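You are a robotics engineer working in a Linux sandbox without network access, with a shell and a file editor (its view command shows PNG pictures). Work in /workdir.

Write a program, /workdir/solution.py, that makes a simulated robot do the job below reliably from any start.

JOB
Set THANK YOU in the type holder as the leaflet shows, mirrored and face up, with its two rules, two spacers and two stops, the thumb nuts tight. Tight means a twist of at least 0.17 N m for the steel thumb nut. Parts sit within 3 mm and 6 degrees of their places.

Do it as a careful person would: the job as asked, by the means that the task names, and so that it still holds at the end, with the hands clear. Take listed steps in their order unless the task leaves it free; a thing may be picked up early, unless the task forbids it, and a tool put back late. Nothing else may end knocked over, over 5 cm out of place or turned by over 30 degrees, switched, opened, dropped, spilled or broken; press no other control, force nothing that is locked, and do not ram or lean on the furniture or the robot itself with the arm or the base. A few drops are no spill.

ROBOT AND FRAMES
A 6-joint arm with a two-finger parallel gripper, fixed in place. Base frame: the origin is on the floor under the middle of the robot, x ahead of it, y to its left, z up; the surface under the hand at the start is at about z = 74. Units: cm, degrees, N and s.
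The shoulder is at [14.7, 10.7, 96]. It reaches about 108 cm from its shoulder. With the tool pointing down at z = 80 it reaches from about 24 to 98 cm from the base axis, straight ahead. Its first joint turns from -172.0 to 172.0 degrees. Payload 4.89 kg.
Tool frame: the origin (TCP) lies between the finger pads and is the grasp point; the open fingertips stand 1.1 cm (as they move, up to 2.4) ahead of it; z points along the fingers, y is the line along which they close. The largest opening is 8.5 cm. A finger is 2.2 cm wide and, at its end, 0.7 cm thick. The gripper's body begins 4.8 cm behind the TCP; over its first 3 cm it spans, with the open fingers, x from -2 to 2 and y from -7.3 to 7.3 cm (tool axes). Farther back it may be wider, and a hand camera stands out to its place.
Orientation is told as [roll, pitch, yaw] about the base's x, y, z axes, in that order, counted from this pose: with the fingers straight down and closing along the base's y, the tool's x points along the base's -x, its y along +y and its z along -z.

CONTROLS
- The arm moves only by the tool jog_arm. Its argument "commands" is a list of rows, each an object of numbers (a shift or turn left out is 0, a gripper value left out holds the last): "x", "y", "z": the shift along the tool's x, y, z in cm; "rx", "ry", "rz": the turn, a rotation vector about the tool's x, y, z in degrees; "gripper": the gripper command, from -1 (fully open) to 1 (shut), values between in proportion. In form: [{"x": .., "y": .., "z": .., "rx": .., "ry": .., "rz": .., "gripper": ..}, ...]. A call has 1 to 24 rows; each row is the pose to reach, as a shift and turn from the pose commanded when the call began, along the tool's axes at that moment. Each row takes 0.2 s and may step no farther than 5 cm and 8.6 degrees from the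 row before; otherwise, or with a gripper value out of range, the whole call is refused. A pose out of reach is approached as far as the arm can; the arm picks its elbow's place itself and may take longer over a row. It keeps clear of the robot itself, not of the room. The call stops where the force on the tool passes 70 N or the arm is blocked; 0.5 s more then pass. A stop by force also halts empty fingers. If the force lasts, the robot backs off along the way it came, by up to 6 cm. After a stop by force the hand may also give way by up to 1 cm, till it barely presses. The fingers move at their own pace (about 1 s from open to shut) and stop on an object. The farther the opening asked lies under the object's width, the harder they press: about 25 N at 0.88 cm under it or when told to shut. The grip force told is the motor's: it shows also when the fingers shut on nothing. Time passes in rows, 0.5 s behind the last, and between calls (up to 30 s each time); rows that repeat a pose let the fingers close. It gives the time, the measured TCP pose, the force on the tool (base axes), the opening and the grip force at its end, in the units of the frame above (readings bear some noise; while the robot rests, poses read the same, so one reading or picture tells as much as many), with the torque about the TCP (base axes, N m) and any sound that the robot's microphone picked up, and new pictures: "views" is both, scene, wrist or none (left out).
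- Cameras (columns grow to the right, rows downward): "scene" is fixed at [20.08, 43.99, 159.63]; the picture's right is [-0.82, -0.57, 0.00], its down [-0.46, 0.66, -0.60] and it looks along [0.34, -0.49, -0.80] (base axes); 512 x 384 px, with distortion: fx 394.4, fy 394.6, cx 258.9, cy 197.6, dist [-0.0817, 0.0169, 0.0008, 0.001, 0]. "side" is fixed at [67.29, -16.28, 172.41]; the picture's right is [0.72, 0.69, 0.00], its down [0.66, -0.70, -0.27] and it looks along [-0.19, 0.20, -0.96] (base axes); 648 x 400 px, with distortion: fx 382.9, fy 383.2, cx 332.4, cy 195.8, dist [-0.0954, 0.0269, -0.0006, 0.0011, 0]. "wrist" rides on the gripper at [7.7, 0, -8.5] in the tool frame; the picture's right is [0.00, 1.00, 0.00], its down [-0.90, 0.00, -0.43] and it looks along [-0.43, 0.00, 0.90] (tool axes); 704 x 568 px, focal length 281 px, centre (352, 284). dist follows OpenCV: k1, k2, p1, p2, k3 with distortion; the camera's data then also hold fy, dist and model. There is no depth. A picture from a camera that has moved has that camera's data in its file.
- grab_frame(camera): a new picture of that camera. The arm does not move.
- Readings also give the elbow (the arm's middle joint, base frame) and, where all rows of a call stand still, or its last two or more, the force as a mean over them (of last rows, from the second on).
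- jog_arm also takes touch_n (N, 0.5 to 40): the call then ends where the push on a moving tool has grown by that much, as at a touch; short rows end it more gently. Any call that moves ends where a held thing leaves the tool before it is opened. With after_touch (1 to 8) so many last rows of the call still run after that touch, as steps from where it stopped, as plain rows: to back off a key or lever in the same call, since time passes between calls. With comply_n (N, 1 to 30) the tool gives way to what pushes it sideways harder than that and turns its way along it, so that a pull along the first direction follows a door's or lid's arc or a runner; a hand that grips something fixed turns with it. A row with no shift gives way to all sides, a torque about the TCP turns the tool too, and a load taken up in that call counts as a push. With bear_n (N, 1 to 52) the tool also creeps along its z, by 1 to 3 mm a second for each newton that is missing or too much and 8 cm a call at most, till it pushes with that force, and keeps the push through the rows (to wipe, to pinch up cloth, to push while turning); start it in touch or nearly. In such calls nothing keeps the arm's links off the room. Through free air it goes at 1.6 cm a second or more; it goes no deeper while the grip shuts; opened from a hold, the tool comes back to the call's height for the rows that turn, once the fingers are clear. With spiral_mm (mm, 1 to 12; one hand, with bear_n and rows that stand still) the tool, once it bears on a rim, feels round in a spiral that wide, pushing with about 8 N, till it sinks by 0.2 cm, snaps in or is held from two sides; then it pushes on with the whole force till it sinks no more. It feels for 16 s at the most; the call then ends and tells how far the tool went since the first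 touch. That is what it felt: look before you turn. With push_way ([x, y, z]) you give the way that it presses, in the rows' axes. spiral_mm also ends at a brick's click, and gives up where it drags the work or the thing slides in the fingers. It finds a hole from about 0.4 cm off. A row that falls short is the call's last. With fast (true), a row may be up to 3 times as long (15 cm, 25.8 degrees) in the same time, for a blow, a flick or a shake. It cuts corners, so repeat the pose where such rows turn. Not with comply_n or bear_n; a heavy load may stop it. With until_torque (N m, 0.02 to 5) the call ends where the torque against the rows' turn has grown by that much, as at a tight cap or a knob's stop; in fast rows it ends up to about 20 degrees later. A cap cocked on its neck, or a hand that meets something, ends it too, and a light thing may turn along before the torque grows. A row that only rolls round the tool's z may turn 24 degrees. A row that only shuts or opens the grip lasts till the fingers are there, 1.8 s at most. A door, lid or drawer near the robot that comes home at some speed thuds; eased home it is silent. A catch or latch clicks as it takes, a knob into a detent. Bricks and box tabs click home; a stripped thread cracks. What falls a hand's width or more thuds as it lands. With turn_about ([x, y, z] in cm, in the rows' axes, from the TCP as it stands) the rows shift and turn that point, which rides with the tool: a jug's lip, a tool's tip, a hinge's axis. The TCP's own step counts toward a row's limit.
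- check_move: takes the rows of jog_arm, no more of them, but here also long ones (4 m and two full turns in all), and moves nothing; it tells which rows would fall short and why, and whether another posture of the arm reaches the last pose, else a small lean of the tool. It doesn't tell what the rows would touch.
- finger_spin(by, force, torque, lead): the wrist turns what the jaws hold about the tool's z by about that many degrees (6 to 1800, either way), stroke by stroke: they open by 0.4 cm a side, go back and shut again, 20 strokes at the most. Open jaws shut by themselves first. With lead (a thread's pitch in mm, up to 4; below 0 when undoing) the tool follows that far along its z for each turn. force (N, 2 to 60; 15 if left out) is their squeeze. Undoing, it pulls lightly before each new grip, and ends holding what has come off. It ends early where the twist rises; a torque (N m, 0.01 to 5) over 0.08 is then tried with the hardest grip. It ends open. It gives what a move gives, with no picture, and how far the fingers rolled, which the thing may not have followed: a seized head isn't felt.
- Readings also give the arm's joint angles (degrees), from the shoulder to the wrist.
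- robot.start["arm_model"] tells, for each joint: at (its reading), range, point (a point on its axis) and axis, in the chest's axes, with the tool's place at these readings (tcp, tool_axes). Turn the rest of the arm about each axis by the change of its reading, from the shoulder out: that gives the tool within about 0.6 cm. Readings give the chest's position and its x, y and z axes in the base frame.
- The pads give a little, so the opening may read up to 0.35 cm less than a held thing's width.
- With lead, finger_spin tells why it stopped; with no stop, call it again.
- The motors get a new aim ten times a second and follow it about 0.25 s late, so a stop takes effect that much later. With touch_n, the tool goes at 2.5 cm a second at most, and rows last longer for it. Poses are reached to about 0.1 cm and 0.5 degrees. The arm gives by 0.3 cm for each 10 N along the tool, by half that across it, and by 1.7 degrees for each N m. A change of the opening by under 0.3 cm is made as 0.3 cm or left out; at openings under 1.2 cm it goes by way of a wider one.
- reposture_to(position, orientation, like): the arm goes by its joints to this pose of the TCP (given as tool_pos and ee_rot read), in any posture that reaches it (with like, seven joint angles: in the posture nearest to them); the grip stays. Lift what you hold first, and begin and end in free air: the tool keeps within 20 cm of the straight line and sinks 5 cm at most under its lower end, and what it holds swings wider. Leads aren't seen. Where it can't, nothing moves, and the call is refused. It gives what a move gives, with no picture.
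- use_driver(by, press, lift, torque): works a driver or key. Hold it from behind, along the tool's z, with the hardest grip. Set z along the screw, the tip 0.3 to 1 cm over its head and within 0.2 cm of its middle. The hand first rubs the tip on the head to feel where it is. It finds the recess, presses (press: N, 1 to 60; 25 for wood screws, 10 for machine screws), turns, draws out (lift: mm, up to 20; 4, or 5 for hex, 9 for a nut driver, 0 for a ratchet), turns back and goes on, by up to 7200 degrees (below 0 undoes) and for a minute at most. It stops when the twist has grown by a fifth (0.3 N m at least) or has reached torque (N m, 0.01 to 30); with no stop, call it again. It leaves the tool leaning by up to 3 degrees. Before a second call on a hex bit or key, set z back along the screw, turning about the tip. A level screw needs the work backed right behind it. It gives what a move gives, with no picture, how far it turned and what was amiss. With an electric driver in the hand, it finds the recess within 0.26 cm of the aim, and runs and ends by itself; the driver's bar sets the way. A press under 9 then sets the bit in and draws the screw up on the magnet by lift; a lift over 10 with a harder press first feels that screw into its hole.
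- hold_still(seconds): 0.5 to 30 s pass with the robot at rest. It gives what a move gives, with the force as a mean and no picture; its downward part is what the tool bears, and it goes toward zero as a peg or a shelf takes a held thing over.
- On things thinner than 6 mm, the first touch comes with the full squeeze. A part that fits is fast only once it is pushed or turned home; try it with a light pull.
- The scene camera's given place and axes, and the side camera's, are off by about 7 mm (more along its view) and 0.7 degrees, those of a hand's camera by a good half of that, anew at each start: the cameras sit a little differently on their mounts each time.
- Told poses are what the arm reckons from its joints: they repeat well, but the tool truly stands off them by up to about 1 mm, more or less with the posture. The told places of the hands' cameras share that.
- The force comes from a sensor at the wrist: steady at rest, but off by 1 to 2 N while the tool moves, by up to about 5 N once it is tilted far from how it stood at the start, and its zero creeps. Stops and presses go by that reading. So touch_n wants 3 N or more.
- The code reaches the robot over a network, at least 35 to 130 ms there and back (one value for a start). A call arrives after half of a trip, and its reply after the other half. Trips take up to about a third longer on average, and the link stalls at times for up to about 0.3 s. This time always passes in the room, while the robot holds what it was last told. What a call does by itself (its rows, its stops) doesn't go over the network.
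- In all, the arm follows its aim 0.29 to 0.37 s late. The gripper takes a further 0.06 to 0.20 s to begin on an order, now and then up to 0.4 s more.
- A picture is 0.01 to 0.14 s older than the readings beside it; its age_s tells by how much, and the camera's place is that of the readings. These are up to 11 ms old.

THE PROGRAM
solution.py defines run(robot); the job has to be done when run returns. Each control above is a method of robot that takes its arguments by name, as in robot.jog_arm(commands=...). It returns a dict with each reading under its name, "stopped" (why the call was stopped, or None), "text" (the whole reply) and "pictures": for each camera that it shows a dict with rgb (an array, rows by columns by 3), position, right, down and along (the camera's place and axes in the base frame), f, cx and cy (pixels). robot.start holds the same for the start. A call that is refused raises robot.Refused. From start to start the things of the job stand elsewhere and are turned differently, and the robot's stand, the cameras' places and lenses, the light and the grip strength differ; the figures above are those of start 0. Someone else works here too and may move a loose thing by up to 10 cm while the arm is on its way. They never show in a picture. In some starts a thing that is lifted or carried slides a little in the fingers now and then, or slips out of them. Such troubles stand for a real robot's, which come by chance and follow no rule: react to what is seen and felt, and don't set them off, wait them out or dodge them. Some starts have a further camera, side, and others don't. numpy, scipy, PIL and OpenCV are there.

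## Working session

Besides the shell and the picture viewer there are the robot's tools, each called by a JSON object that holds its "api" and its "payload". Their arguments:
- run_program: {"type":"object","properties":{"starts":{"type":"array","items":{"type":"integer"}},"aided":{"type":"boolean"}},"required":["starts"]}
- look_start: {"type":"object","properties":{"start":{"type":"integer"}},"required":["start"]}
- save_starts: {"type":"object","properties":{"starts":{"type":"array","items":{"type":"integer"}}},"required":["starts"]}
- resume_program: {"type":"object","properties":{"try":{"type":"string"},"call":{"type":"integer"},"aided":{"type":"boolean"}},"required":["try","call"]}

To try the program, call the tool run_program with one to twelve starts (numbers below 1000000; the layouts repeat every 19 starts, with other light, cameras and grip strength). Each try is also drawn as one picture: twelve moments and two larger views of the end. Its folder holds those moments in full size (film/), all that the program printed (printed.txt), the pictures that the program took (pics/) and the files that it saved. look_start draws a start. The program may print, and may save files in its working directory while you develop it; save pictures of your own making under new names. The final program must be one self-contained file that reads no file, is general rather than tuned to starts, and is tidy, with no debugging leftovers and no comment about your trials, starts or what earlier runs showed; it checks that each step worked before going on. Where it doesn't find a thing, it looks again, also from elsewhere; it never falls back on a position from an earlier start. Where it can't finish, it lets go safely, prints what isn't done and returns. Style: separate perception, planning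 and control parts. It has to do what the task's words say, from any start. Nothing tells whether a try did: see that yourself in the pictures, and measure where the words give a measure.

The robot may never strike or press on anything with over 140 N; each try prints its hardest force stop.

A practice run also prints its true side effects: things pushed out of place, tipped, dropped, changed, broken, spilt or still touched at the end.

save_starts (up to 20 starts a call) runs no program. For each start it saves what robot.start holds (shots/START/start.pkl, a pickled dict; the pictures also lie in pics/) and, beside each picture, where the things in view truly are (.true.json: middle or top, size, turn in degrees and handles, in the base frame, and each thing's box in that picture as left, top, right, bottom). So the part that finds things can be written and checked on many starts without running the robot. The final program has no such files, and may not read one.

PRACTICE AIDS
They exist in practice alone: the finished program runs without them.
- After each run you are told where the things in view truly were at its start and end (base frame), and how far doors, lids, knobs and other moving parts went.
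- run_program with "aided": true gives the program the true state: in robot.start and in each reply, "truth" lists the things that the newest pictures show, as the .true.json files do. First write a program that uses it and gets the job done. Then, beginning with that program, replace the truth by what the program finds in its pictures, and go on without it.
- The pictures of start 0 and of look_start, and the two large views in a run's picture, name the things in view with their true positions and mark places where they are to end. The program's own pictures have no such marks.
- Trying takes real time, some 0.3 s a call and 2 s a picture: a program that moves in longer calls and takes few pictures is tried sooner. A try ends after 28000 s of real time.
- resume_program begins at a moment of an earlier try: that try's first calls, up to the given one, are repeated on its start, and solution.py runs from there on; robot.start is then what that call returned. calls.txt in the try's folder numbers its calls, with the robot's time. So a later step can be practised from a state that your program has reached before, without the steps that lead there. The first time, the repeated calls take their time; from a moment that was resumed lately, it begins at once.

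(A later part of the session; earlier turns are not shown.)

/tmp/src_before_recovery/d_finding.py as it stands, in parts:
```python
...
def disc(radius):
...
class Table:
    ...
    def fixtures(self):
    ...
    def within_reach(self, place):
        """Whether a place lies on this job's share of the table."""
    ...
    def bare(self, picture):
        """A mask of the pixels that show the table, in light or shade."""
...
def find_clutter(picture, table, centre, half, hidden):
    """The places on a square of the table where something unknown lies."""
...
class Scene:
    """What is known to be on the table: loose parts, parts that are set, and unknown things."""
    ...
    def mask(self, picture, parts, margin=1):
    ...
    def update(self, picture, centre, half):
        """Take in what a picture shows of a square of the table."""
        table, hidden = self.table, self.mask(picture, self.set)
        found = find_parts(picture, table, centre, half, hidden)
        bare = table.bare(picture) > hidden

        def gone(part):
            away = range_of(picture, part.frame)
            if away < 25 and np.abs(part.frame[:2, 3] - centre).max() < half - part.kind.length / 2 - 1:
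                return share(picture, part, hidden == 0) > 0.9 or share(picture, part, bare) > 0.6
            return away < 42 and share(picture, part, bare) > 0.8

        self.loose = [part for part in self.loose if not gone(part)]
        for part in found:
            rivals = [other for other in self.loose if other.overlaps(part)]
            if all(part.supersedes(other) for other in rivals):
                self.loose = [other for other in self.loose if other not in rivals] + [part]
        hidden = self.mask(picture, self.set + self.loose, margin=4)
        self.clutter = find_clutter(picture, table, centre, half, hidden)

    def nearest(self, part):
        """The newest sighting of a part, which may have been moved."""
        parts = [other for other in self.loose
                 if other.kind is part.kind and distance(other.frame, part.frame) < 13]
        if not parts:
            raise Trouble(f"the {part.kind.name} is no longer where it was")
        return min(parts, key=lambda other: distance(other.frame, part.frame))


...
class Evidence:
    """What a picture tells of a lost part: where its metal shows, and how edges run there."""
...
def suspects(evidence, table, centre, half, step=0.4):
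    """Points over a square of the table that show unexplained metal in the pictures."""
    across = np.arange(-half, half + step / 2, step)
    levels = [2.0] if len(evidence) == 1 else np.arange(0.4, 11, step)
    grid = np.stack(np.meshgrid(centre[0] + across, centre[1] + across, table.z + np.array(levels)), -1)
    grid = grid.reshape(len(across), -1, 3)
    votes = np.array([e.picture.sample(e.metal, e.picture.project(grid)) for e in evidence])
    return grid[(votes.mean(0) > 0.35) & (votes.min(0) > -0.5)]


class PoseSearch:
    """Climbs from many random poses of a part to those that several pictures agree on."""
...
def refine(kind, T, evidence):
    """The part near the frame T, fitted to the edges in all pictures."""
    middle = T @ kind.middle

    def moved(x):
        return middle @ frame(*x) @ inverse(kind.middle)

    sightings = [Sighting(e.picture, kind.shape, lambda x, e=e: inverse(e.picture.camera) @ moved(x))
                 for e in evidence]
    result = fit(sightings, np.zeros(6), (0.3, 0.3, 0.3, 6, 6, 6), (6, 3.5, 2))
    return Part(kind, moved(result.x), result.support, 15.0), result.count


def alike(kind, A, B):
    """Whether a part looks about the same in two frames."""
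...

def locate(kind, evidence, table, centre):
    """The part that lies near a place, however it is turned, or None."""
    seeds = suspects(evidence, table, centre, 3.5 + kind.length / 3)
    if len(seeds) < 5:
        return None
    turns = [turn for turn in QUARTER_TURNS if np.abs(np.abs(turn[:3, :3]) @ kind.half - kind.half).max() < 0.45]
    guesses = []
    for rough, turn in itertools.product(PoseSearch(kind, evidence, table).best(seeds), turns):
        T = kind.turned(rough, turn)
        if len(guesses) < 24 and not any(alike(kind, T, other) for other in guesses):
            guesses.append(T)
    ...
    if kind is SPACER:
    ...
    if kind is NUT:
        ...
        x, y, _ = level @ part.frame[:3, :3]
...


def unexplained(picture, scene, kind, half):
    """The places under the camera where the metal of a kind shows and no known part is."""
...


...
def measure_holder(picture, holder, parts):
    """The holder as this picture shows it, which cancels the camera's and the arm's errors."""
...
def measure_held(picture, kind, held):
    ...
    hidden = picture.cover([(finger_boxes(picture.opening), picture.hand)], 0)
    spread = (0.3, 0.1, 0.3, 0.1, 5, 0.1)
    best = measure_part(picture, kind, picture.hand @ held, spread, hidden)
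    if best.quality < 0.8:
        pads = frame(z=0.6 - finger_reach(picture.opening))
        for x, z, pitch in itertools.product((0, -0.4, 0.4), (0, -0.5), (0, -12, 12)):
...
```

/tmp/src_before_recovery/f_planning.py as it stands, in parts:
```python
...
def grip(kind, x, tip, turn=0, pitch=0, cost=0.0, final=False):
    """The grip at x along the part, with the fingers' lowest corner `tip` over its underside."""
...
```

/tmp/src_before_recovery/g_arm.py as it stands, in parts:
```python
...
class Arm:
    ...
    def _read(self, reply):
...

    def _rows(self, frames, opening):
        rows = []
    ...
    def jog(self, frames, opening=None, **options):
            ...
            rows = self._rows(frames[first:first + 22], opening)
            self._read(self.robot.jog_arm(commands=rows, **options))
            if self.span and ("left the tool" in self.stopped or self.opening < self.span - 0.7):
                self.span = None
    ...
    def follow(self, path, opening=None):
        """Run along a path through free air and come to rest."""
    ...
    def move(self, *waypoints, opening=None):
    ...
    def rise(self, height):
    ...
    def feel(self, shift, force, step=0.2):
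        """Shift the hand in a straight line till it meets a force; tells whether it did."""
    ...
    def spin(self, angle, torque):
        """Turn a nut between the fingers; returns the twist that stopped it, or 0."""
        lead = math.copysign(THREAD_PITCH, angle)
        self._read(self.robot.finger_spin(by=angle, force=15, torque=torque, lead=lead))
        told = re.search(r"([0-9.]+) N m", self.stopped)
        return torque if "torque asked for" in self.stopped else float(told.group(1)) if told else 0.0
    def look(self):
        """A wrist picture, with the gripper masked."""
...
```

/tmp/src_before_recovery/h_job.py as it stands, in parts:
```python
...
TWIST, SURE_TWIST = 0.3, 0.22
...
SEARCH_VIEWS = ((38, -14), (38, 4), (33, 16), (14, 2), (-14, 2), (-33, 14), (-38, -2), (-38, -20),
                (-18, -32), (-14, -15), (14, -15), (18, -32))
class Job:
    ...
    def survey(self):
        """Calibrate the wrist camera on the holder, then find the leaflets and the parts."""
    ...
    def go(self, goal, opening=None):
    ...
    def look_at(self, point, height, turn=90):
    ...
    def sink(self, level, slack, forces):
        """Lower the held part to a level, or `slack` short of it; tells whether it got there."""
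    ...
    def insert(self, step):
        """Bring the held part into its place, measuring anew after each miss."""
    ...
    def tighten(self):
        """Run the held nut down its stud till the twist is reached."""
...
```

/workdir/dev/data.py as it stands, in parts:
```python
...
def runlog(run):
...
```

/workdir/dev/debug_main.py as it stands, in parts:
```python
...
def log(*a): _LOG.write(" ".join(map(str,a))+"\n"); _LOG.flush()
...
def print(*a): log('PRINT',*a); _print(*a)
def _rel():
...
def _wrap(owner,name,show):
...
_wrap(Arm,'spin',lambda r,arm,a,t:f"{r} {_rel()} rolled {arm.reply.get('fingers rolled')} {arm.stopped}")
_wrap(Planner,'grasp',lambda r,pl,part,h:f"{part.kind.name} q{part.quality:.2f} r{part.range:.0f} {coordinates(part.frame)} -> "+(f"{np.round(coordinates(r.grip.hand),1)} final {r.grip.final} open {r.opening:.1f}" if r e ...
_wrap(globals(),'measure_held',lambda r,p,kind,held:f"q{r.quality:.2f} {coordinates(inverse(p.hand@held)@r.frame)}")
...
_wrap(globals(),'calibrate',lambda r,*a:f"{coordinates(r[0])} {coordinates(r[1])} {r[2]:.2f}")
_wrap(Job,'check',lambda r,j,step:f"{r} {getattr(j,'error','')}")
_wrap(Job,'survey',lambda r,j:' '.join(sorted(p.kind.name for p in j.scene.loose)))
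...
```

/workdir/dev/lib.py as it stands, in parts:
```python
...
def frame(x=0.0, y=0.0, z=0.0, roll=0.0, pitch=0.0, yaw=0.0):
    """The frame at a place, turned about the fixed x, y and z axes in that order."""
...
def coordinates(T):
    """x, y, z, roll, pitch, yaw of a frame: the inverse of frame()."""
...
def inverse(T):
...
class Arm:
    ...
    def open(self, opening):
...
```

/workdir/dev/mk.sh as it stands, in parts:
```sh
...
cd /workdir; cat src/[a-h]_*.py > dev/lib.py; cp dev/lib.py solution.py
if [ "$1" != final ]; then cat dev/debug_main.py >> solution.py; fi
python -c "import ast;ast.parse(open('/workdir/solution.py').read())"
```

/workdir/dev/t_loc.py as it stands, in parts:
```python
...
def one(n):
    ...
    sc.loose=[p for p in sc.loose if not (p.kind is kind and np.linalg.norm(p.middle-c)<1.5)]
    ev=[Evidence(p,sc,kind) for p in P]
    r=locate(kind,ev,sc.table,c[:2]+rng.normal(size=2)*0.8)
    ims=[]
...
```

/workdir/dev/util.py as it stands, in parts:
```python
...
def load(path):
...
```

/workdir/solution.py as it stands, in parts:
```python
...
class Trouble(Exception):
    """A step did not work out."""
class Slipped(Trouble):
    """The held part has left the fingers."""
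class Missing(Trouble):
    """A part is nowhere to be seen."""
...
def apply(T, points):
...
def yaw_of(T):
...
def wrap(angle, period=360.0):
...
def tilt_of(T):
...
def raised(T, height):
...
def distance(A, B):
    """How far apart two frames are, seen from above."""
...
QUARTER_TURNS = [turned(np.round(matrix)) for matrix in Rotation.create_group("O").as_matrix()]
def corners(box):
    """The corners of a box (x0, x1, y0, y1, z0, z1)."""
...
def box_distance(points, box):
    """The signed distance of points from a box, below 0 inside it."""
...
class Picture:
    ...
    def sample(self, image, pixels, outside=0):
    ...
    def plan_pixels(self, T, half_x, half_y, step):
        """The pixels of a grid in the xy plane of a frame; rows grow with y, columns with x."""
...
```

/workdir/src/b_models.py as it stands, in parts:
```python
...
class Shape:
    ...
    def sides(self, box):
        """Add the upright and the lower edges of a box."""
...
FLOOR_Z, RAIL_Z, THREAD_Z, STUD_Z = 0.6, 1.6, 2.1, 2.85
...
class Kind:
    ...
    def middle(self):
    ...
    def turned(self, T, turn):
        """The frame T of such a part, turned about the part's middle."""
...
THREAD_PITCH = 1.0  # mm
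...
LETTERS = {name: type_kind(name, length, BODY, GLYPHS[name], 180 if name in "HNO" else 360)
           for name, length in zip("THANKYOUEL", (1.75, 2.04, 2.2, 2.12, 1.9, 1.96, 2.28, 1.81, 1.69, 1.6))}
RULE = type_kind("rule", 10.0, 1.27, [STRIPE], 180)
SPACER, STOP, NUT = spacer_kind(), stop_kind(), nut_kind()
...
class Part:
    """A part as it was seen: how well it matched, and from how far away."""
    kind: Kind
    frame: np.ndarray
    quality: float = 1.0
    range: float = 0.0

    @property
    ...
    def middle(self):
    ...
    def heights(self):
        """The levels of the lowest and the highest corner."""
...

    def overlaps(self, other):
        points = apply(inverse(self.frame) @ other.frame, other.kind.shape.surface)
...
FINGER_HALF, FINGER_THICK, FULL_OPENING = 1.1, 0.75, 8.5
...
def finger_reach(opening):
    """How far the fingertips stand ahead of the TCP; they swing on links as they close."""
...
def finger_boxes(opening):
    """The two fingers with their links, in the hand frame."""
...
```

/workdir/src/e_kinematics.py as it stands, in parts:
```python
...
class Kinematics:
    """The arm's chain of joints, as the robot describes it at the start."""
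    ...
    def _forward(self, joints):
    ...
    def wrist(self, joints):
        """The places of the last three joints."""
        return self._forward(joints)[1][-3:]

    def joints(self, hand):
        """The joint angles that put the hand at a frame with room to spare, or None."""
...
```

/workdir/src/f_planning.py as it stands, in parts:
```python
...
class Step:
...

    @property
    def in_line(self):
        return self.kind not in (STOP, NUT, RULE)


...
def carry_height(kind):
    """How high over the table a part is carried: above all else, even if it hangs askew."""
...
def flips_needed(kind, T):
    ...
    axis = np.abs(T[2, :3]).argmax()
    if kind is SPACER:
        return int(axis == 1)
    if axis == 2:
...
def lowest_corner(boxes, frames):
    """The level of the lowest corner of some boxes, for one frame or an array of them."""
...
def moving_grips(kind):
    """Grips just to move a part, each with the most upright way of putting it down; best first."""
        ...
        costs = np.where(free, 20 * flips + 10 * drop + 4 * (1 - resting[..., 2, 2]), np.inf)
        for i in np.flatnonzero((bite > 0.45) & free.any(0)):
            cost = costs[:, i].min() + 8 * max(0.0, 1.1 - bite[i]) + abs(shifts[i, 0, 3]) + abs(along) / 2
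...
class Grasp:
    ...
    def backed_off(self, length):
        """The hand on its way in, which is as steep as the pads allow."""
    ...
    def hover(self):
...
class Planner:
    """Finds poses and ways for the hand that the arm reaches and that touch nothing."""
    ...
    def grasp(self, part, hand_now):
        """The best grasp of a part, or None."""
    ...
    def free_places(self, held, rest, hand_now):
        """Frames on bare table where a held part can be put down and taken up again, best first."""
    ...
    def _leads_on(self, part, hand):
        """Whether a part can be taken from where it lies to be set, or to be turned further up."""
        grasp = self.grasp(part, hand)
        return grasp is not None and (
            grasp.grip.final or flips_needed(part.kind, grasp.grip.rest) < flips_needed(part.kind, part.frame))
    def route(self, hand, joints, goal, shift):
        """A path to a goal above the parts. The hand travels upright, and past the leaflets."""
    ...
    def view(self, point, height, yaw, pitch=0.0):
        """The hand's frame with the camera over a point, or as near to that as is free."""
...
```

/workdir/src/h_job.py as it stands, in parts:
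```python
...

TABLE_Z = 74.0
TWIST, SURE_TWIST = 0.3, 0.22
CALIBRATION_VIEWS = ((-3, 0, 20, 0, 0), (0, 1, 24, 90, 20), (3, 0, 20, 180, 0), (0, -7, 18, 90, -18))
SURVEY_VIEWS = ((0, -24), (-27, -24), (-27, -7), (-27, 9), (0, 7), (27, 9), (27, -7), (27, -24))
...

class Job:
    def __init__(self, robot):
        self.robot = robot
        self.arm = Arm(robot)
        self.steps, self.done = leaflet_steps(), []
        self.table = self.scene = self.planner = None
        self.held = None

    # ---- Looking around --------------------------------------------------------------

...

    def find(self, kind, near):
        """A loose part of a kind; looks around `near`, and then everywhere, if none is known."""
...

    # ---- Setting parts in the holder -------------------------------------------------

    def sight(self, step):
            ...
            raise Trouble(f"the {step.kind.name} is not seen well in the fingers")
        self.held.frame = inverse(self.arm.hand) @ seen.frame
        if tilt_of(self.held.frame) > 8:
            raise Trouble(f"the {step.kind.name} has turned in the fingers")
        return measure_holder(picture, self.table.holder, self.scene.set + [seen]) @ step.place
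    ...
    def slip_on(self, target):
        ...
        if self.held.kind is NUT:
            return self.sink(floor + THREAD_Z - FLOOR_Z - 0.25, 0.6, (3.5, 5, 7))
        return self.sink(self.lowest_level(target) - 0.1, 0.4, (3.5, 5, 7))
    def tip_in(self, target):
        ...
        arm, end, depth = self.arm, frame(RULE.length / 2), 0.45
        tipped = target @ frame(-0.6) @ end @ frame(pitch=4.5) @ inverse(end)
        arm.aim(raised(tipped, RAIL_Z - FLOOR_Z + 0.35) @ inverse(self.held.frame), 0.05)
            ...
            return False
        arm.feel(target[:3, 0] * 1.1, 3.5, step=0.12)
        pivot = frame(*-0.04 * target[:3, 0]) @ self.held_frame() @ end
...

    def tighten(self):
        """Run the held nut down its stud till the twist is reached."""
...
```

```bash
cd /workdir; python - <<'E'
def sub(path,a,b,cnt=1):
    s=open(path).read(); assert a in s,(path,a); open(path,'w').write(s.replace(a,b,cnt))
sub('src/e_kinematics.py','''        """The places of the last three joints."""
        return self._forward(joints)[1][-3:]''','''        """The places of the two joints that bend the wrist."""
        return self._forward(joints)[1][-3:-1]''')
sub('src/f_planning.py','''        grasp = self.grasp(part, hand)
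        return grasp is not None and (''','''        grasp = self.grasp(part.plain(self.table.holder), hand)
        return grasp is not None and (''')
sub('src/b_models.py','''    def overlaps(self, other):''','''    def plain(self, reference):
        """The same part in the plainest of the frames that it cannot be told apart in."""
        kind, T = self.kind, self.frame
        if kind is SPACER:
            T = min((kind.turned(T, frame(pitch=90 * i)) for i in range(4)), key=tilt_of)
        if kind is NUT:
            level = np.cross(T[:3, 2], (0, 0, 1)) if abs(T[2, 2]) < 0.98 else reference[:3, 0]
            x, y, _ = level @ T[:3, :3]
            T = T @ frame(yaw=math.degrees(math.atan2(y, x)))
        return Part(kind, T, self.quality, self.range)

    def overlaps(self, other):''')
s=open('src/d_finding.py').read()
a=s.index('    if kind is SPACER:\n        part.frame'); b=s.index('def unexplained')
s=s[:a]+'    return part.plain(table.holder)\n\n\n'+s[b:]
open('src/d_finding.py','w').write(s)
E
bash dev/mk.sh; cat > dev/t_flip.py <<'E'
from drops import *
st=pickle.load(open('/workdir/shots/7/start.pkl','rb')); K=Kinematics(st)
L,table,pic=runlog('018_start7'); sc=Scene(table); pl=Planner(K,sc)
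for kind in (LETTERS['T'],LETTERS['O'],SPACER,NUT,STOP,RULE):
    t0=time.process_time(); n=len(moving_grips(kind)); print(kind.name,n,round(time.process_time()-t0,1))
    for turn in (frame(roll=90),frame(pitch=90),frame(roll=180)):
        T=table.middle@frame(10,-18,np.abs(turn[2,:3])@kind.half,yaw=float(sys.argv[1]))@turn@inverse(kind.middle); part=Part(kind,T); hand=table.middle@frame(0,-18,10); out=[]
        t0=time.process_time()
        for _ in range(4):
            g=pl.grasp(part.plain(table.holder),hand)
            if g is None: out.append('NONE'); break
            if g.grip.final: out.append('final'); break
            held=Part(kind,inverse(g.grip.hand)); T=next(pl.free_places(held,g.grip.rest,g.hand),None)
            if T is None: out.append('NOPLACE'); break
            hand=T@g.grip.hand
            out.append(f"c{g.grip.cost:.1f} span{g.grip.span:.2f} {coordinates(g.hand)[4]:.0f}>{coordinates(hand)[4]:.0f} drop{0.15+table.z-lowest_corner(finger_boxes(g.grip.span),hand):.2f}")
            part=Part(kind,T)
        print('  ',out,round(time.process_time()-t0,1))
E
cd dev; OMP_NUM_THREADS=1 python t_flip.py 30
```

```text
T 10412 0.1
   ['c0.9 span1.75 50>-40 drop-0.54', 'final'] 0.0
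   ['c0.9 span2.54 60>-30 drop-0.17', 'final'] 0.0
   ['c20.9 span1.75 50>-40 drop-0.53', 'c0.9 span1.75 50>-40 drop-0.54', 'final'] 0.1
O 11052 0.1
   ['c0.9 span2.28 50>-40 drop-0.54', 'final'] 0.0
   ['c0.9 span2.54 50>-40 drop-0.54', 'final'] 0.0
   ['c20.9 span2.54 50>-40 drop-0.63', 'c0.9 span2.54 50>-40 drop-0.54', 'final'] 0.1
spacer 10480 0.1
   ['c1.4 span1.98 -40>50 drop-0.08', 'final'] 0.0
   ['final'] 0.0
   ['final'] 0.0
nut 5788 0.1
   ['c5.3 span2.28 60>-30 drop0.05', 'final'] 0.1
   ['c5.3 span2.28 60>-30 drop0.05', 'final'] 0.0
   ['c27.7 span2.28 60>-30 drop0.17', 'c5.3 span2.28 60>-30 drop0.05', 'final'] 0.1
stop 18323 0.4
   ['c5.4 span5.90 -30>60 drop0.05', 'final'] 0.1
   ['c1.8 span2.54 60>-30 drop-0.02', 'final'] 0.0
   ['c20.9 span2.54 50>-40 drop-2.21', 'c1.2 span2.54 60>-30 drop-0.05', 'final'] 0.1
rule 21910 0.4
   ['c22.9 span2.34 50>-40 drop-4.60', 'c0.9 span1.27 50>-40 drop-0.54', 'final'] 0.2
   ['c0.9 span1.27 50>-40 drop-0.54', 'final'] 0.1
   ['c21.4 span1.27 40>-50 drop-3.81', 'c0.9 span1.27 50>-40 drop-0.54', 'final'] 0.2
```

```bash
cd /workdir; grep -h -E "spin|SPIN|slip_on" runs/01[3-7]_start6/log.txt runs/012_start4/log.txt runs/012_start1/log.txt | cut -c1-260 | sed 's/  */ /g' | head -70; cat runs/017_start6/printed.txt | cut -c1-250 | head -20
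```

```text
 slip_on True P[-13.088 2.302 1.138 -0.103 -0.197 0.166]
 slip_on True P[-13.121 -2.224 1.106 0.2 0.108 0.064]
 slip_on True P[-14.924 2.362 2.064 0.102 -0.09 0.067]
 spin 0.0 H[-14.964 2.37 4.616 -0.5 0.8 -0.737] rolled 900.0 
 spin 0.0 H[-14.974 2.37 4.226 -0.7 0.5 -0.337] rolled 900.0 
 spin 0.3 H[-14.954 2.34 4.356 -0.1 -0. 42.763] rolled 370.0 the twist at the wrist rose to the torque asked for
 slip_on True P[-14.955 -2.241 2.07 0. 0.099 -0.337]
 spin 0.0 H[-14.927 -2.22 4.716 -0.2 0.4 0.063] rolled 900.0 
 spin 0.0 H[-14.967 -2.23 4.226 -0.8 0.3 -0.137] rolled 900.0 
 spin 0.3 H[-14.937 -2.24 4.516 -0.1 -0.5 86.663] rolled 448.0 the twist at the wrist rose to the torque asked for
 slip_on True P[-13.117 2.297 1.065 0.2 -0.068 -0.425]
 slip_on True P[-13.104 -2.277 1.071 0.601 -0.053 -0.021]
 slip_on True P[-14.932 2.291 2.042 -0.1 -0.118 0.271]
 spin 0.0 H[-14.99 2.296 4.594 0.2 -0.9 -0.025] rolled 900.0 
 spin 0.0 H[-15. 2.346 4.284 0.7 -0.3 -0.225] rolled 900.0 
 spin 0.3 H[-14.96 2.266 4.384 0.4 0.1 48.475] rolled 352.0 the twist at the wrist rose to the torque asked for
 slip_on True P[-15.023 -2.28 2.112 0. 0.338 0.075]
 spin 0.0 H[-14.962 -2.354 5.014 -0.1 -0.1 -0.225] rolled 0.0 the jaws are shut, and hold nothing
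 spin 0.27 H[-14.992 -2.284 4.394 -0.2 -0.2 143.075] rolled 385.0 it turns too hard, or the strokes slip, at about 0.27 N m
t: 541.3 | tool_pos: [74.25, -1.61, 78.34] | ee_rot: [-0.4, 0.0, -149.6] | torque: [0.13, 0.12, 0.01] | opening: 3.48 | gripper_force: 0.0 | fingers rolled: 600.0 | strokes: 4 [-50.0]
0.18 t: 566.3 | tool_pos: [74.31, -1.54, 78.4] | ee_rot: [-0.3, 0.3, -15.2] | torque: [0.06, 0.14, 0.01] | opening: 3.48 | gripper_force: 0.1 | fingers rolled: 41.0 | strokes: 2 | stopped: the twist at the wrist rose to the torque asked for [-50.0]
0.15 t: 579.7 | tool_pos: [74.32, -1.54, 78.41] | ee_rot: [-0.2, 0.3, -18.7] | torque: [0.13, 0.12, 0.0] | opening: 3.48 | gripper_force: 0.0 | fingers rolled: 0.0 | strokes: 2 | stopped: the twist at the wrist rose to the torque asked for [-50.0]
0.1 t: 593.4 | tool_pos: [74.33, -1.55, 78.42] | ee_rot: [-0.2, 0.3, -18.1] | torque: [0.12, 0.02, -0.01] | opening: 3.48 | gripper_force: 0.0 | fingers rolled: 0.0 | strokes: 2 | stopped: the twist at the wrist rose to the torque asked for [-50.0]
0.3 t: 602.8 | tool_pos: [74.37, -1.55, 78.43] | ee_rot: [0.0, -0.3, -168.0] | torque: [0.15, 0.16, 0.02] | opening: 3.51 | gripper_force: 0.1 | fingers rolled: 150.0 | strokes: 2 [-50.0]
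24 0.2 10 -0.05 True [-50.0]
24 0.23 96 0.13 False [-50.0]
24 0.26 96 0.16 False [-50.0]
12 0.2 9 -0.07 True [-50.0]
12 0.23 96 0.14 False [-51.0]
12 0.26 96 0.13 False [-51.0]
2 0.2 12 -0.07 True [-51.0]
2 0.23 48 0.1 False [-51.0]
2 0.26 48 0.08 False [-52.0]grep: runs/01[3-7]_start6/log.txt: No such file or directory
```

```bash
cd /workdir; python - <<'E'
def sub(path,a,b,cnt=1):
    s=open(path).read(); assert a in s,(path,a); open(path,'w').write(s.replace(a,b,cnt))
# models
sub('src/b_models.py','''    """A part as it was seen: how well it matched, and from how far away."""
    kind: Kind
    frame: np.ndarray
    quality: float = 1.0
    range: float = 0.0
''','''    """A part as it was seen: how well it matched, from how far away, and whether from all sides."""
    kind: Kind
    frame: np.ndarray
    quality: float = 1.0
    range: float = 0.0
    inspected: bool = False
''')
sub('src/b_models.py','return Part(kind, T, self.quality, self.range)','return Part(kind, T, self.quality, self.range, self.inspected)')
# finding
sub('src/d_finding.py','return Part(kind, moved(result.x), result.support, 15.0), result.count','return Part(kind, moved(result.x), result.support, 15.0, inspected=True), result.count')
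sub('src/d_finding.py','''        hidden = self.mask(picture, self.set + self.loose, margin=4)
        self.clutter = find_clutter(picture, table, centre, half, hidden)
''','''        self.note_clutter(picture, centre, half)

    def note_clutter(self, picture, centre, half):
        hidden = self.mask(picture, self.set + self.loose, margin=4)
        self.clutter = find_clutter(picture, self.table, centre, half, hidden)

    def occupied(self, point):
        """Whether a point lies inside a known part or the holder."""
        return any(box_distance(apply(inverse(T), point), box) < 0
                   for boxes, T in [self.table.fixtures[0]] + [p.solid for p in self.set + self.loose]
                   for box in boxes)
''')
s=open('src/d_finding.py').read()
a=s.index('def locate(kind'); b=s.index('# ====',a)
s=s[:a]+'''def locate(kind, pictures, scene, centre):
    """The part of a kind that lies near a place, however it is turned, or None."""
    table, evidence = scene.table, [Evidence(picture, scene, kind) for picture in pictures]
    seeds = np.r_[suspects(evidence, table, centre, 3.5 + kind.length / 3), [(*centre, table.z + 4)]]
    turns = [turn for turn in QUARTER_TURNS if np.abs(np.abs(turn[:3, :3]) @ kind.half - kind.half).max() < 0.45]
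    poses = [T for T in PoseSearch(kind, evidence, table).best(seeds)
             if kind is NUT or not scene.occupied(Part(kind, T).middle)]
    guesses = []
    for T in (kind.turned(pose, turn) for pose in poses for turn in turns):
        if len(guesses) < 24 and not any(alike(kind, T, other) for other in guesses):
            guesses.append(T)
    fitted = [refine(kind, T, evidence) for T in guesses]
    part, _ = max(fitted, key=lambda pair: (pair[0].quality - 0.4) * pair[1], default=(None, 0))
    return part and part.plain(table.holder)


def unexplained(picture, scene, kind, half):
    """The places under the camera where the metal of a kind shows and no known part is."""
    step, centre, table = 0.15, picture.eye[:2], scene.table
    pixels = picture.plan_pixels(frame(*centre, table.z + 1.5), half, half, step)
    covered = picture.sample(np.float32((table.bare(picture) | scene.mask(picture, [])) == 0), pixels) > 0.5
    vast = cv2.dilate(cv2.morphologyEx(np.uint8(covered), cv2.MORPH_OPEN, disc(3.5 / step)), disc(1 / step))
    metal = np.uint8(picture.sample(Evidence(picture, scene, kind).metal, pixels) > 0.5)
    metal = cv2.morphologyEx(cv2.morphologyEx(metal, cv2.MORPH_CLOSE, disc(2)), cv2.MORPH_OPEN, disc(2))
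    _, _, sizes, middles = cv2.connectedComponentsWithStats(np.uint8(metal > vast))
    large = sizes[1:, cv2.CC_STAT_AREA] * step ** 2 > 0.18 * kind.length * kind.width
    places = centre + (middles[1:][large] - round(half / step)) * step
    return [place for place in places if table.within_reach(place)]


'''+s[b:]
s=s.replace('''    levels = [2.0] if len(evidence) == 1 else np.arange(0.4, 11, step)
    grid = np.stack(np.meshgrid(centre[0] + across, centre[1] + across, table.z + np.array(levels)), -1)
''','''    grid = np.stack(np.meshgrid(centre[0] + across, centre[1] + across, table.z + np.arange(0.4, 11, step)), -1)
''')
s=s.replace('''    spread = (0.3, 0.1, 0.3, 0.1, 5, 0.1)
    best = measure_part(picture, kind, picture.hand @ held, spread, hidden)
    if best.quality < 0.8:
''','''    if kind is NUT:  # its one face tells too little of its height and lean
        return measure_part(picture, kind, picture.hand @ held, (0.3, 0.1, 0.005, 0.1, 0.1, 0.1), hidden)
    spread = (0.3, 0.1, 0.3, 0.1, 5, 0.1)
    best = measure_part(picture, kind, picture.hand @ held, spread, hidden)
    if best.quality < 0.8:
''')
open('src/d_finding.py','w').write(s)
# planning
sub('src/f_planning.py','''        for i in np.flatnonzero((bite > 0.45) & free.any(0)):''','''        palm = ((corners(kind.box) - hands[:, None, :3, 3]) @ tips[0, :3, 2]).max(1)
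        for i in np.flatnonzero((bite > 0.45) & (palm < 3.8) & free.any(0)):''')
sub('src/f_planning.py','''    @property
    def in_line(self):
        return self.kind not in (STOP, NUT, RULE)
''','''    def holds(self, part, holder):
        """Whether a part sits in this step's place; a nut need only be on its stud."""
        error = inverse(holder @ self.place) @ part.frame
        if self.kind is NUT:
            return distance(error, np.eye(4)) < 0.4 and tilt_of(error) < 15
        turn = wrap(yaw_of(error), self.kind.period)
        return np.linalg.norm(error[:3, 3]) < 0.22 and max(tilt_of(error), abs(turn)) < 4
''')
# arm
sub('src/g_arm.py','''            self._read(self.robot.jog_arm(commands=rows, **options))
''','''            self._call(self.robot.jog_arm, commands=rows, **options)
''')
sub('src/g_arm.py','''        self._read(self.robot.finger_spin(by=angle, force=15, torque=torque, lead=lead))
''','''        self._call(self.robot.finger_spin, by=angle, force=15, torque=torque, lead=THREAD_PITCH)
''')
sub('src/g_arm.py','''        lead = math.copysign(THREAD_PITCH, angle)
''','')
sub('src/g_arm.py','''    def _rows(self''','''    def _call(self, control, **arguments):
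        try:
            self._read(control(**arguments))
        except self.robot.Refused as refusal:
            raise Trouble(f"the robot refused a move: {refusal}") from refusal

    def _rows(self''')
s=open('src/h_job.py').read()
s=s.replace('TWIST, SURE_TWIST = 0.3, 0.22\n','SNUG_TWIST, SURE_TWIST, FULL_TWIST = 0.14, 0.185, 0.27\n')
s=s.replace('''

class Job:
''','''
INSPECTION_VIEWS = ((0.7, 0, 90), (-0.7, 0, 90), (0, -0.7, 0), (0, 0.7, 0))


class Job:
''')
s=s.replace('''        self.held = None

    # ---- Looking''','''        self.held = self.grip = None    # the part in the fingers, in the hand's frame, and how it is held
        self.near = None                # where the part in work has left the fingers, or should have been

    # ---- Looking''')
a=s.index('    def find(self'); b=s.index('    # ---- Setting parts')
s=s[:a]+'''    def inspect(self, kind, place, overview):
        """Look at a place from four sides; returns the part of a kind that lies there, or None."""
        holder, pictures = self.table.holder, [overview]
        height = max(17.0, 12.5 + kind.length)
        for x, y, turn in INSPECTION_VIEWS:
            eye = place + height * holder[:2, :2] @ (x, y)
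            self.go(self.planner.view(eye, height, yaw_of(holder) + turn), FULL_OPENING)
            pictures.append(self.arm.look())
        return locate(kind, pictures, self.scene, place)

    def search(self, kind):
        """Look for a part that may lie anyhow: first where it was last, then all over the table."""
        scene, examined = self.scene, []
        others = [part for part in scene.loose if part.kind is kind]
        views = [] if self.near is None else [(self.near, 23, 90), (self.near, 30, 0)]
        views += [(apply(self.table.middle, (x, y, 0))[:2], 24, 90) for x, y in SEARCH_VIEWS]
        for point, height, turn in views:
            picture = self.look_at(point, height, turn)
            new = [part for part in scene.loose
                   if part.kind is kind and not any(part.overlaps(other) for other in others)]
            if new and kind.metal != "steel":  # steel parts look much the same when they are tipped over
                return max(new, key=lambda part: part.quality)
            scene.loose = [part for part in scene.loose if part not in new]
            places = [part.middle[:2] for part in new] + unexplained(picture, scene, kind, 0.8 * height)
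            if point is self.near:
                places = [place for place in places if math.dist(place, point) < 13]
            places = sorted(places, key=lambda place: math.dist(place, point))[:3]
            best = None
            for place in places + [point] * (point is self.near):
                if all(math.dist(place, other) > 2.0 for other in examined):
                    examined.append(place)
                    found = filter(None, (best, self.inspect(kind, place, picture)))
                    best = max(found, key=lambda part: part.quality, default=None)
                    if best and best.quality > 0.6:
                        break
            if best and best.quality > (0.4 if point is self.near else 0.55):
                scene.loose.append(best)
                scene.note_clutter(picture, best.middle[:2], 11)
                return best
        raise Missing(f"no loose {kind.name} was found")

    def find(self, kind):
        """The part to work with next."""
        known = [part for part in self.scene.loose if part.kind is kind]
        if self.near is not None or not known:
            return self.search(kind)
        return min(known, key=lambda part: distance(part.frame, self.table.middle))

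    # ---- Taking parts and putting them down ------------------------------------------

    def plan_grasp(self, part):
        grasp = self.planner.grasp(part, self.arm.hand)
        if grasp is None and not part.inspected:
            self.look_at(part.frame[:2, 3], 20)
            part = self.scene.nearest(part)
            grasp = self.planner.grasp(part, self.arm.hand)
        if grasp is None:
            self.scene.clutter = np.zeros((0, 2))
            grasp = self.planner.grasp(part, self.arm.hand)
        if grasp is None:
            raise Trouble(f"there is no way to grasp the {part.kind.name}")
        return part, grasp

    def approach(self, part):
        """Hover over a part and look at it till its place is sure; returns it and its grasp."""
        arm, earlier = self.arm, None
        for _ in range(4):
            part, grasp = self.plan_grasp(part)
            step = inverse(arm.hand) @ grasp.hover
            if earlier and np.linalg.norm(step[:3, 3]) < 1.5 and abs(yaw_of(step)) < 20:
                return part, grasp
            self.go(grasp.hover, grasp.opening)
            if part.inspected:
                return part, grasp
            self.scene.update(arm.look(), part.frame[:2, 3], 11)
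            part, earlier = self.scene.nearest(part), grasp
        raise Trouble(f"the {part.kind.name} does not stay in sight")

    def pick(self, part):
        """Take a part and lift it."""
        arm, name = self.arm, part.kind.name
        self.near = part.middle[:2]
        try:
            part, grasp = self.approach(part)
        finally:
            self.scene.forget(part)
        self.near = part.middle[:2]
        arm.move(grasp.backed_off(max(3.5, part.heights[1] - part.middle[2] + 2)), opening=grasp.opening)
        way = grasp.hover[:3, 3] - grasp.hand[:3, 3]
        if arm.feel(way / way[2] * (grasp.hand[2, 3] - arm.hand[2, 3]), force=6, step=0.35):
            raise Trouble(f"the fingers touched something beside the {name}")
        if not arm.grip(grasp.grip.span):
            raise Trouble(f"the fingers missed the {name}")
        x, _, z = (inverse(arm.hand) @ grasp.hand)[:3, 3]
        self.held, self.grip = Part(part.kind, frame(x, 0, z) @ inverse(grasp.grip.hand)), grasp.grip
        self.lift()

    def held_frame(self):
        return self.arm.hand @ self.held.frame

    def over_table(self, T):
        """How high over the table the held part is, were it at the frame T."""
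        return Part(self.held.kind, T).heights[0] - self.table.z

    def lift(self):
        self.arm.rise(max(1.0, carry_height(self.held.kind) - self.over_table(self.held_frame())))

    def carry(self, T):
        """Bring the held part over a frame, at carrying height."""
        self.go(raised(T, carry_height(self.held.kind) - self.over_table(T)) @ inverse(self.held.frame))

    def let_go(self, gap=0.8, rise=4.0):
        arm = self.arm
        self.near, self.held = (arm.hand @ frame(z=-1.5))[:2, 3], None
        arm.open(min(arm.opening + gap, FULL_OPENING))
        arm.rise(rise)

    def put_down(self):
        """Lay the held part on a free place of the table, as upright as the grip allows."""
        arm = self.arm
        if self.over_table(self.held_frame()) < 3.5:
            self.lift()
        for place in itertools.islice(self.planner.free_places(self.held, self.grip.rest, arm.hand), 0, 5, 2):
            self.carry(place)
            arm.feel((0, 0, -0.8 - self.over_table(self.held_frame())), force=4, step=0.2)
            if self.over_table(self.held_frame()) < 1.2:
                self.let_go(gap=1.6, rise=9.0)
                return
            self.lift()
        raise Trouble("there is no free place on the table")

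'''+s[b:]
s=s.replace('''        self.held.frame = inverse(self.arm.hand) @ seen.frame
        if tilt_of(self.held.frame) > 8:
''','''        if step.kind is NUT and distance(seen.frame, self.held_frame()) > 0.2:
            raise Trouble("the nut has slid in the fingers")
        self.held.frame = inverse(self.arm.hand) @ seen.frame
        if tilt_of(self.held.frame) > 8:
''')
s=s.replace("return self.sink(floor + THREAD_Z - FLOOR_Z - 0.25, 0.6, (3.5, 5, 7))","return self.sink(floor + THREAD_Z - FLOOR_Z - 0.25, 0.43, (4, 7, 10))")
s=s.replace("tipped = target @ frame(-0.6) @ end","tipped = target @ frame(-1.1) @ end").replace("arm.feel(target[:3, 0] * 1.1, 3.5, step=0.12)","arm.feel(target[:3, 0] * 2.1, 3.5, step=0.12)")
a=s.index('    def tighten(self')
s=s[:a]+'''    def tighten(self, stud):
        """Run the nut on a stud down, and turn it till the twist is reached."""
        arm, wide = self.arm, NUT.width + 0.9
        for tip in (0.8, 0.4, 0.4, 0.4):
            z = self.table.z + RAIL_Z + tip + finger_reach(NUT.width)
            arm.move(frame(*stud, z, yaw=yaw_of(self.table.holder)), opening=wide)
            if arm.spin(900, SNUG_TWIST):
                break
            if arm.stopped:
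                raise Trouble("the nut is not on its stud")
        else:
            raise Trouble("the nut does not run down")
        if arm.spin(300, FULL_TWIST) < FULL_TWIST and arm.spin(120, SURE_TWIST) < SURE_TWIST:
            raise Trouble("the nut does not get tight")

    def seen_in_place(self, step, picture):
        """Whether a picture shows the step's part in its place."""
        expected = Part(step.kind, self.table.holder @ step.place)
        place = measure_holder(picture, self.table.holder, self.scene.set + [expected]) @ step.place
        seen = measure_part(picture, step.kind, place, (0.3, 0.2, 0.01, 0.1, 0.1, 2), picture.hidden)
        return seen.quality > 0.5 and distance(seen.frame, place) < 0.2

    def attempt(self, step):
        """Take a part, stand it up if it has fallen over, and set it."""
        arm, kind = self.arm, step.kind
        for _ in range(6):
            if self.held:
                self.put_down()
            part = self.find(kind)
            if step.holds(part, self.table.holder):
                self.scene.forget(part)
                if kind is NUT:
                    self.go(frame(*part.middle[:2], self.table.z + 9, yaw=yaw_of(self.table.holder)))
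                    self.tighten(part.middle[:2])
                    self.let_go()
                return
            self.pick(part)
            if self.grip.final:
                break
        else:
            raise Trouble(f"the {kind.name} does not come to stand upright")
        self.insert(step)
        if kind is NUT:
            stud = self.held_frame()[:2, 3]
            self.let_go(gap=0.9, rise=0.0)
            self.tighten(stud)
        self.let_go()
        if not self.seen_in_place(step, arm.look()):
            raise Trouble(f"the {kind.name} is not seen in its place")

    def carry_out(self, step):
        """Attempt a step till it has worked."""
        self.near = None
        for _ in range(ATTEMPTS):
            try:
                self.attempt(step)
            except Missing:
                raise
            except Trouble as trouble:
                print(f"{step}: {trouble}")
                if self.held and not self.arm.span:
                    self.let_go(rise=9.0)
                elif not self.held:
                    self.withdraw()
            else:
                self.scene.set.append(Part(step.kind, self.table.holder @ step.place))
                self.done.append(step)
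                return
        raise Trouble(f"the {step} could not be set")

    def withdraw(self):
        """Take the empty fingers up, clear of the parts."""
        arm = self.arm
        if arm.hand[2, 3] < self.table.z + 12:
            arm.open(min(arm.opening + 0.8, FULL_OPENING))
            arm.rise(self.table.z + 14 - arm.hand[2, 3])

    def finish(self):
        """Put down what is still held, take the hand clear and tell what is not done."""
        try:
            if self.arm.span:
                self.put_down()
        except Trouble:
            if self.arm.span:
                self.arm.feel((0, 0, -self.over_table(self.held_frame())), force=4)
            self.let_go()
        self.arm.rise(10)
        left = [str(step) for step in self.steps if step not in self.done]
        print("Not done: " + "; ".join(left) if left else "THANK YOU is set.")


def run(robot):
    job = Job(robot)
    try:
        job.survey()
        for step in job.steps:
            job.carry_out(step)
    except Trouble as trouble:
        print("Stopped:", trouble)
    job.finish()


'''
s=s.replace('TABLE_Z = 74.0\n','TABLE_Z = 74.0\nATTEMPTS = 10\n')
open('src/h_job.py','w').write(s)
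sub('src/d_finding.py','''    def nearest(self, part):''','''    def forget(self, part):
        self.loose = [other for other in self.loose if other.kind is not part.kind or not other.overlaps(part)]

    def nearest(self, part):''')
# debug
sub('dev/debug_main.py','''_wrap(Job,'check',lambda r,j,step:f"{r} {getattr(j,'error','')}")''','''_mp=measure_part; _LAST=[None]
def measure_part(p,kind,T,*a):
    r=_mp(p,kind,T,*a); _LAST[0]=(coordinates(inverse(T)@r.frame),round(r.quality,2)); return r
_wrap(Job,'seen_in_place',lambda r,j,step,p:f"{r} {_LAST[0]}")
_wrap(globals(),'locate',lambda r,kind,P,sc,c:f"{kind.name} at {apply(inverse(sc.table.holder),(*c,74))[:2]} "+(f"q{r.quality:.2f} mid {apply(inverse(sc.table.holder),r.middle)} up {r.frame[2,:3]} world {r.middle}" if r else 'NONE'))
_wrap(Job,'search',lambda r,j,kind:f"{kind.name} q{r.quality:.2f} insp {r.inspected} {apply(inverse(j.table.holder),r.middle)}")''')
sub('dev/debug_main.py','''_wrap(Planner,'grasp',lambda r,pl,part,h:f"{part.kind.name} q{part.quality:.2f} r{part.range:.0f} {coordinates(part.frame)} -> "+(f"{np.round(coordinates(r.grip.hand),1)} final {r.grip.final} open {r.opening:.1f}" if r else 'NONE'))''',
'''_wrap(Job,'plan_grasp',lambda rr,j,part:(lambda part,r:f"{part.kind.name} q{part.quality:.2f} r{part.range:.0f} {coordinates(part.frame)} -> hand {np.round(coordinates(r.hand),1)} c{r.grip.cost:.1f} span {r.grip.span:.2f} final {r.grip.final} open {r.opening:.1f}")(*rr))''')
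sub('dev/t_loc.py','''    ev=[Evidence(p,sc,kind) for p in P]
    r=locate(kind,ev,sc.table,''','''    r=locate(kind,P,sc,''')
E
cat > dev/force_main.py <<'E'
# forced drops: open the fingers on purpose at some moments, to practise the recovery
_RNG=[None]; _DROPS={}
_carry=Job.carry
def _forced(self,T):
    if _RNG[0] is None: _RNG[0]=np.random.default_rng(int(abs(self.robot.start['pictures']['scene']['position'][0])*1000))
    rng=_RNG[0]; n=len(self.done); kind=self.held.kind
    if n not in _DROPS and self.grip.final and distance(T,self.table.middle)<12:
        _DROPS[n]=True
        if rng.random()<FORCE_P.get(kind.name,FORCE_P['letter']):
            arm=self.arm
            goal=raised(T, carry_height(kind) - self.over_table(T)) @ inverse(self.held.frame)
            path=self.planner.route(arm.hand,arm.joints,goal,2.0)
            k=int(len(path)*(rng.uniform(0,0.4) if rng.random()<FORCE_TABLE else rng.uniform(0.8,1.0)))
            arm.follow(path[:k+1])
            arm.move(raised(arm.hand,1.0)); arm.move(arm.hand@frame(roll=rng.uniform(-15,15),pitch=rng.uniform(-25,30)))
            log('FORCED DROP',kind.name,_rel()); arm.open(7.0); raise Slipped('forced drop')
    return _carry(self,T)
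Job.carry=_forced
FORCE_P=dict(letter=0.35,spacer=0.5,nut=0.7,stop=0.5,rule=0.6); FORCE_TABLE=0.7
E
bash dev/mk.sh; cat dev/force_main.py >> solution.py; python -m pyflakes solution.py 2>&1 | head
```

```text
python3.13: No module named pyflakes
```

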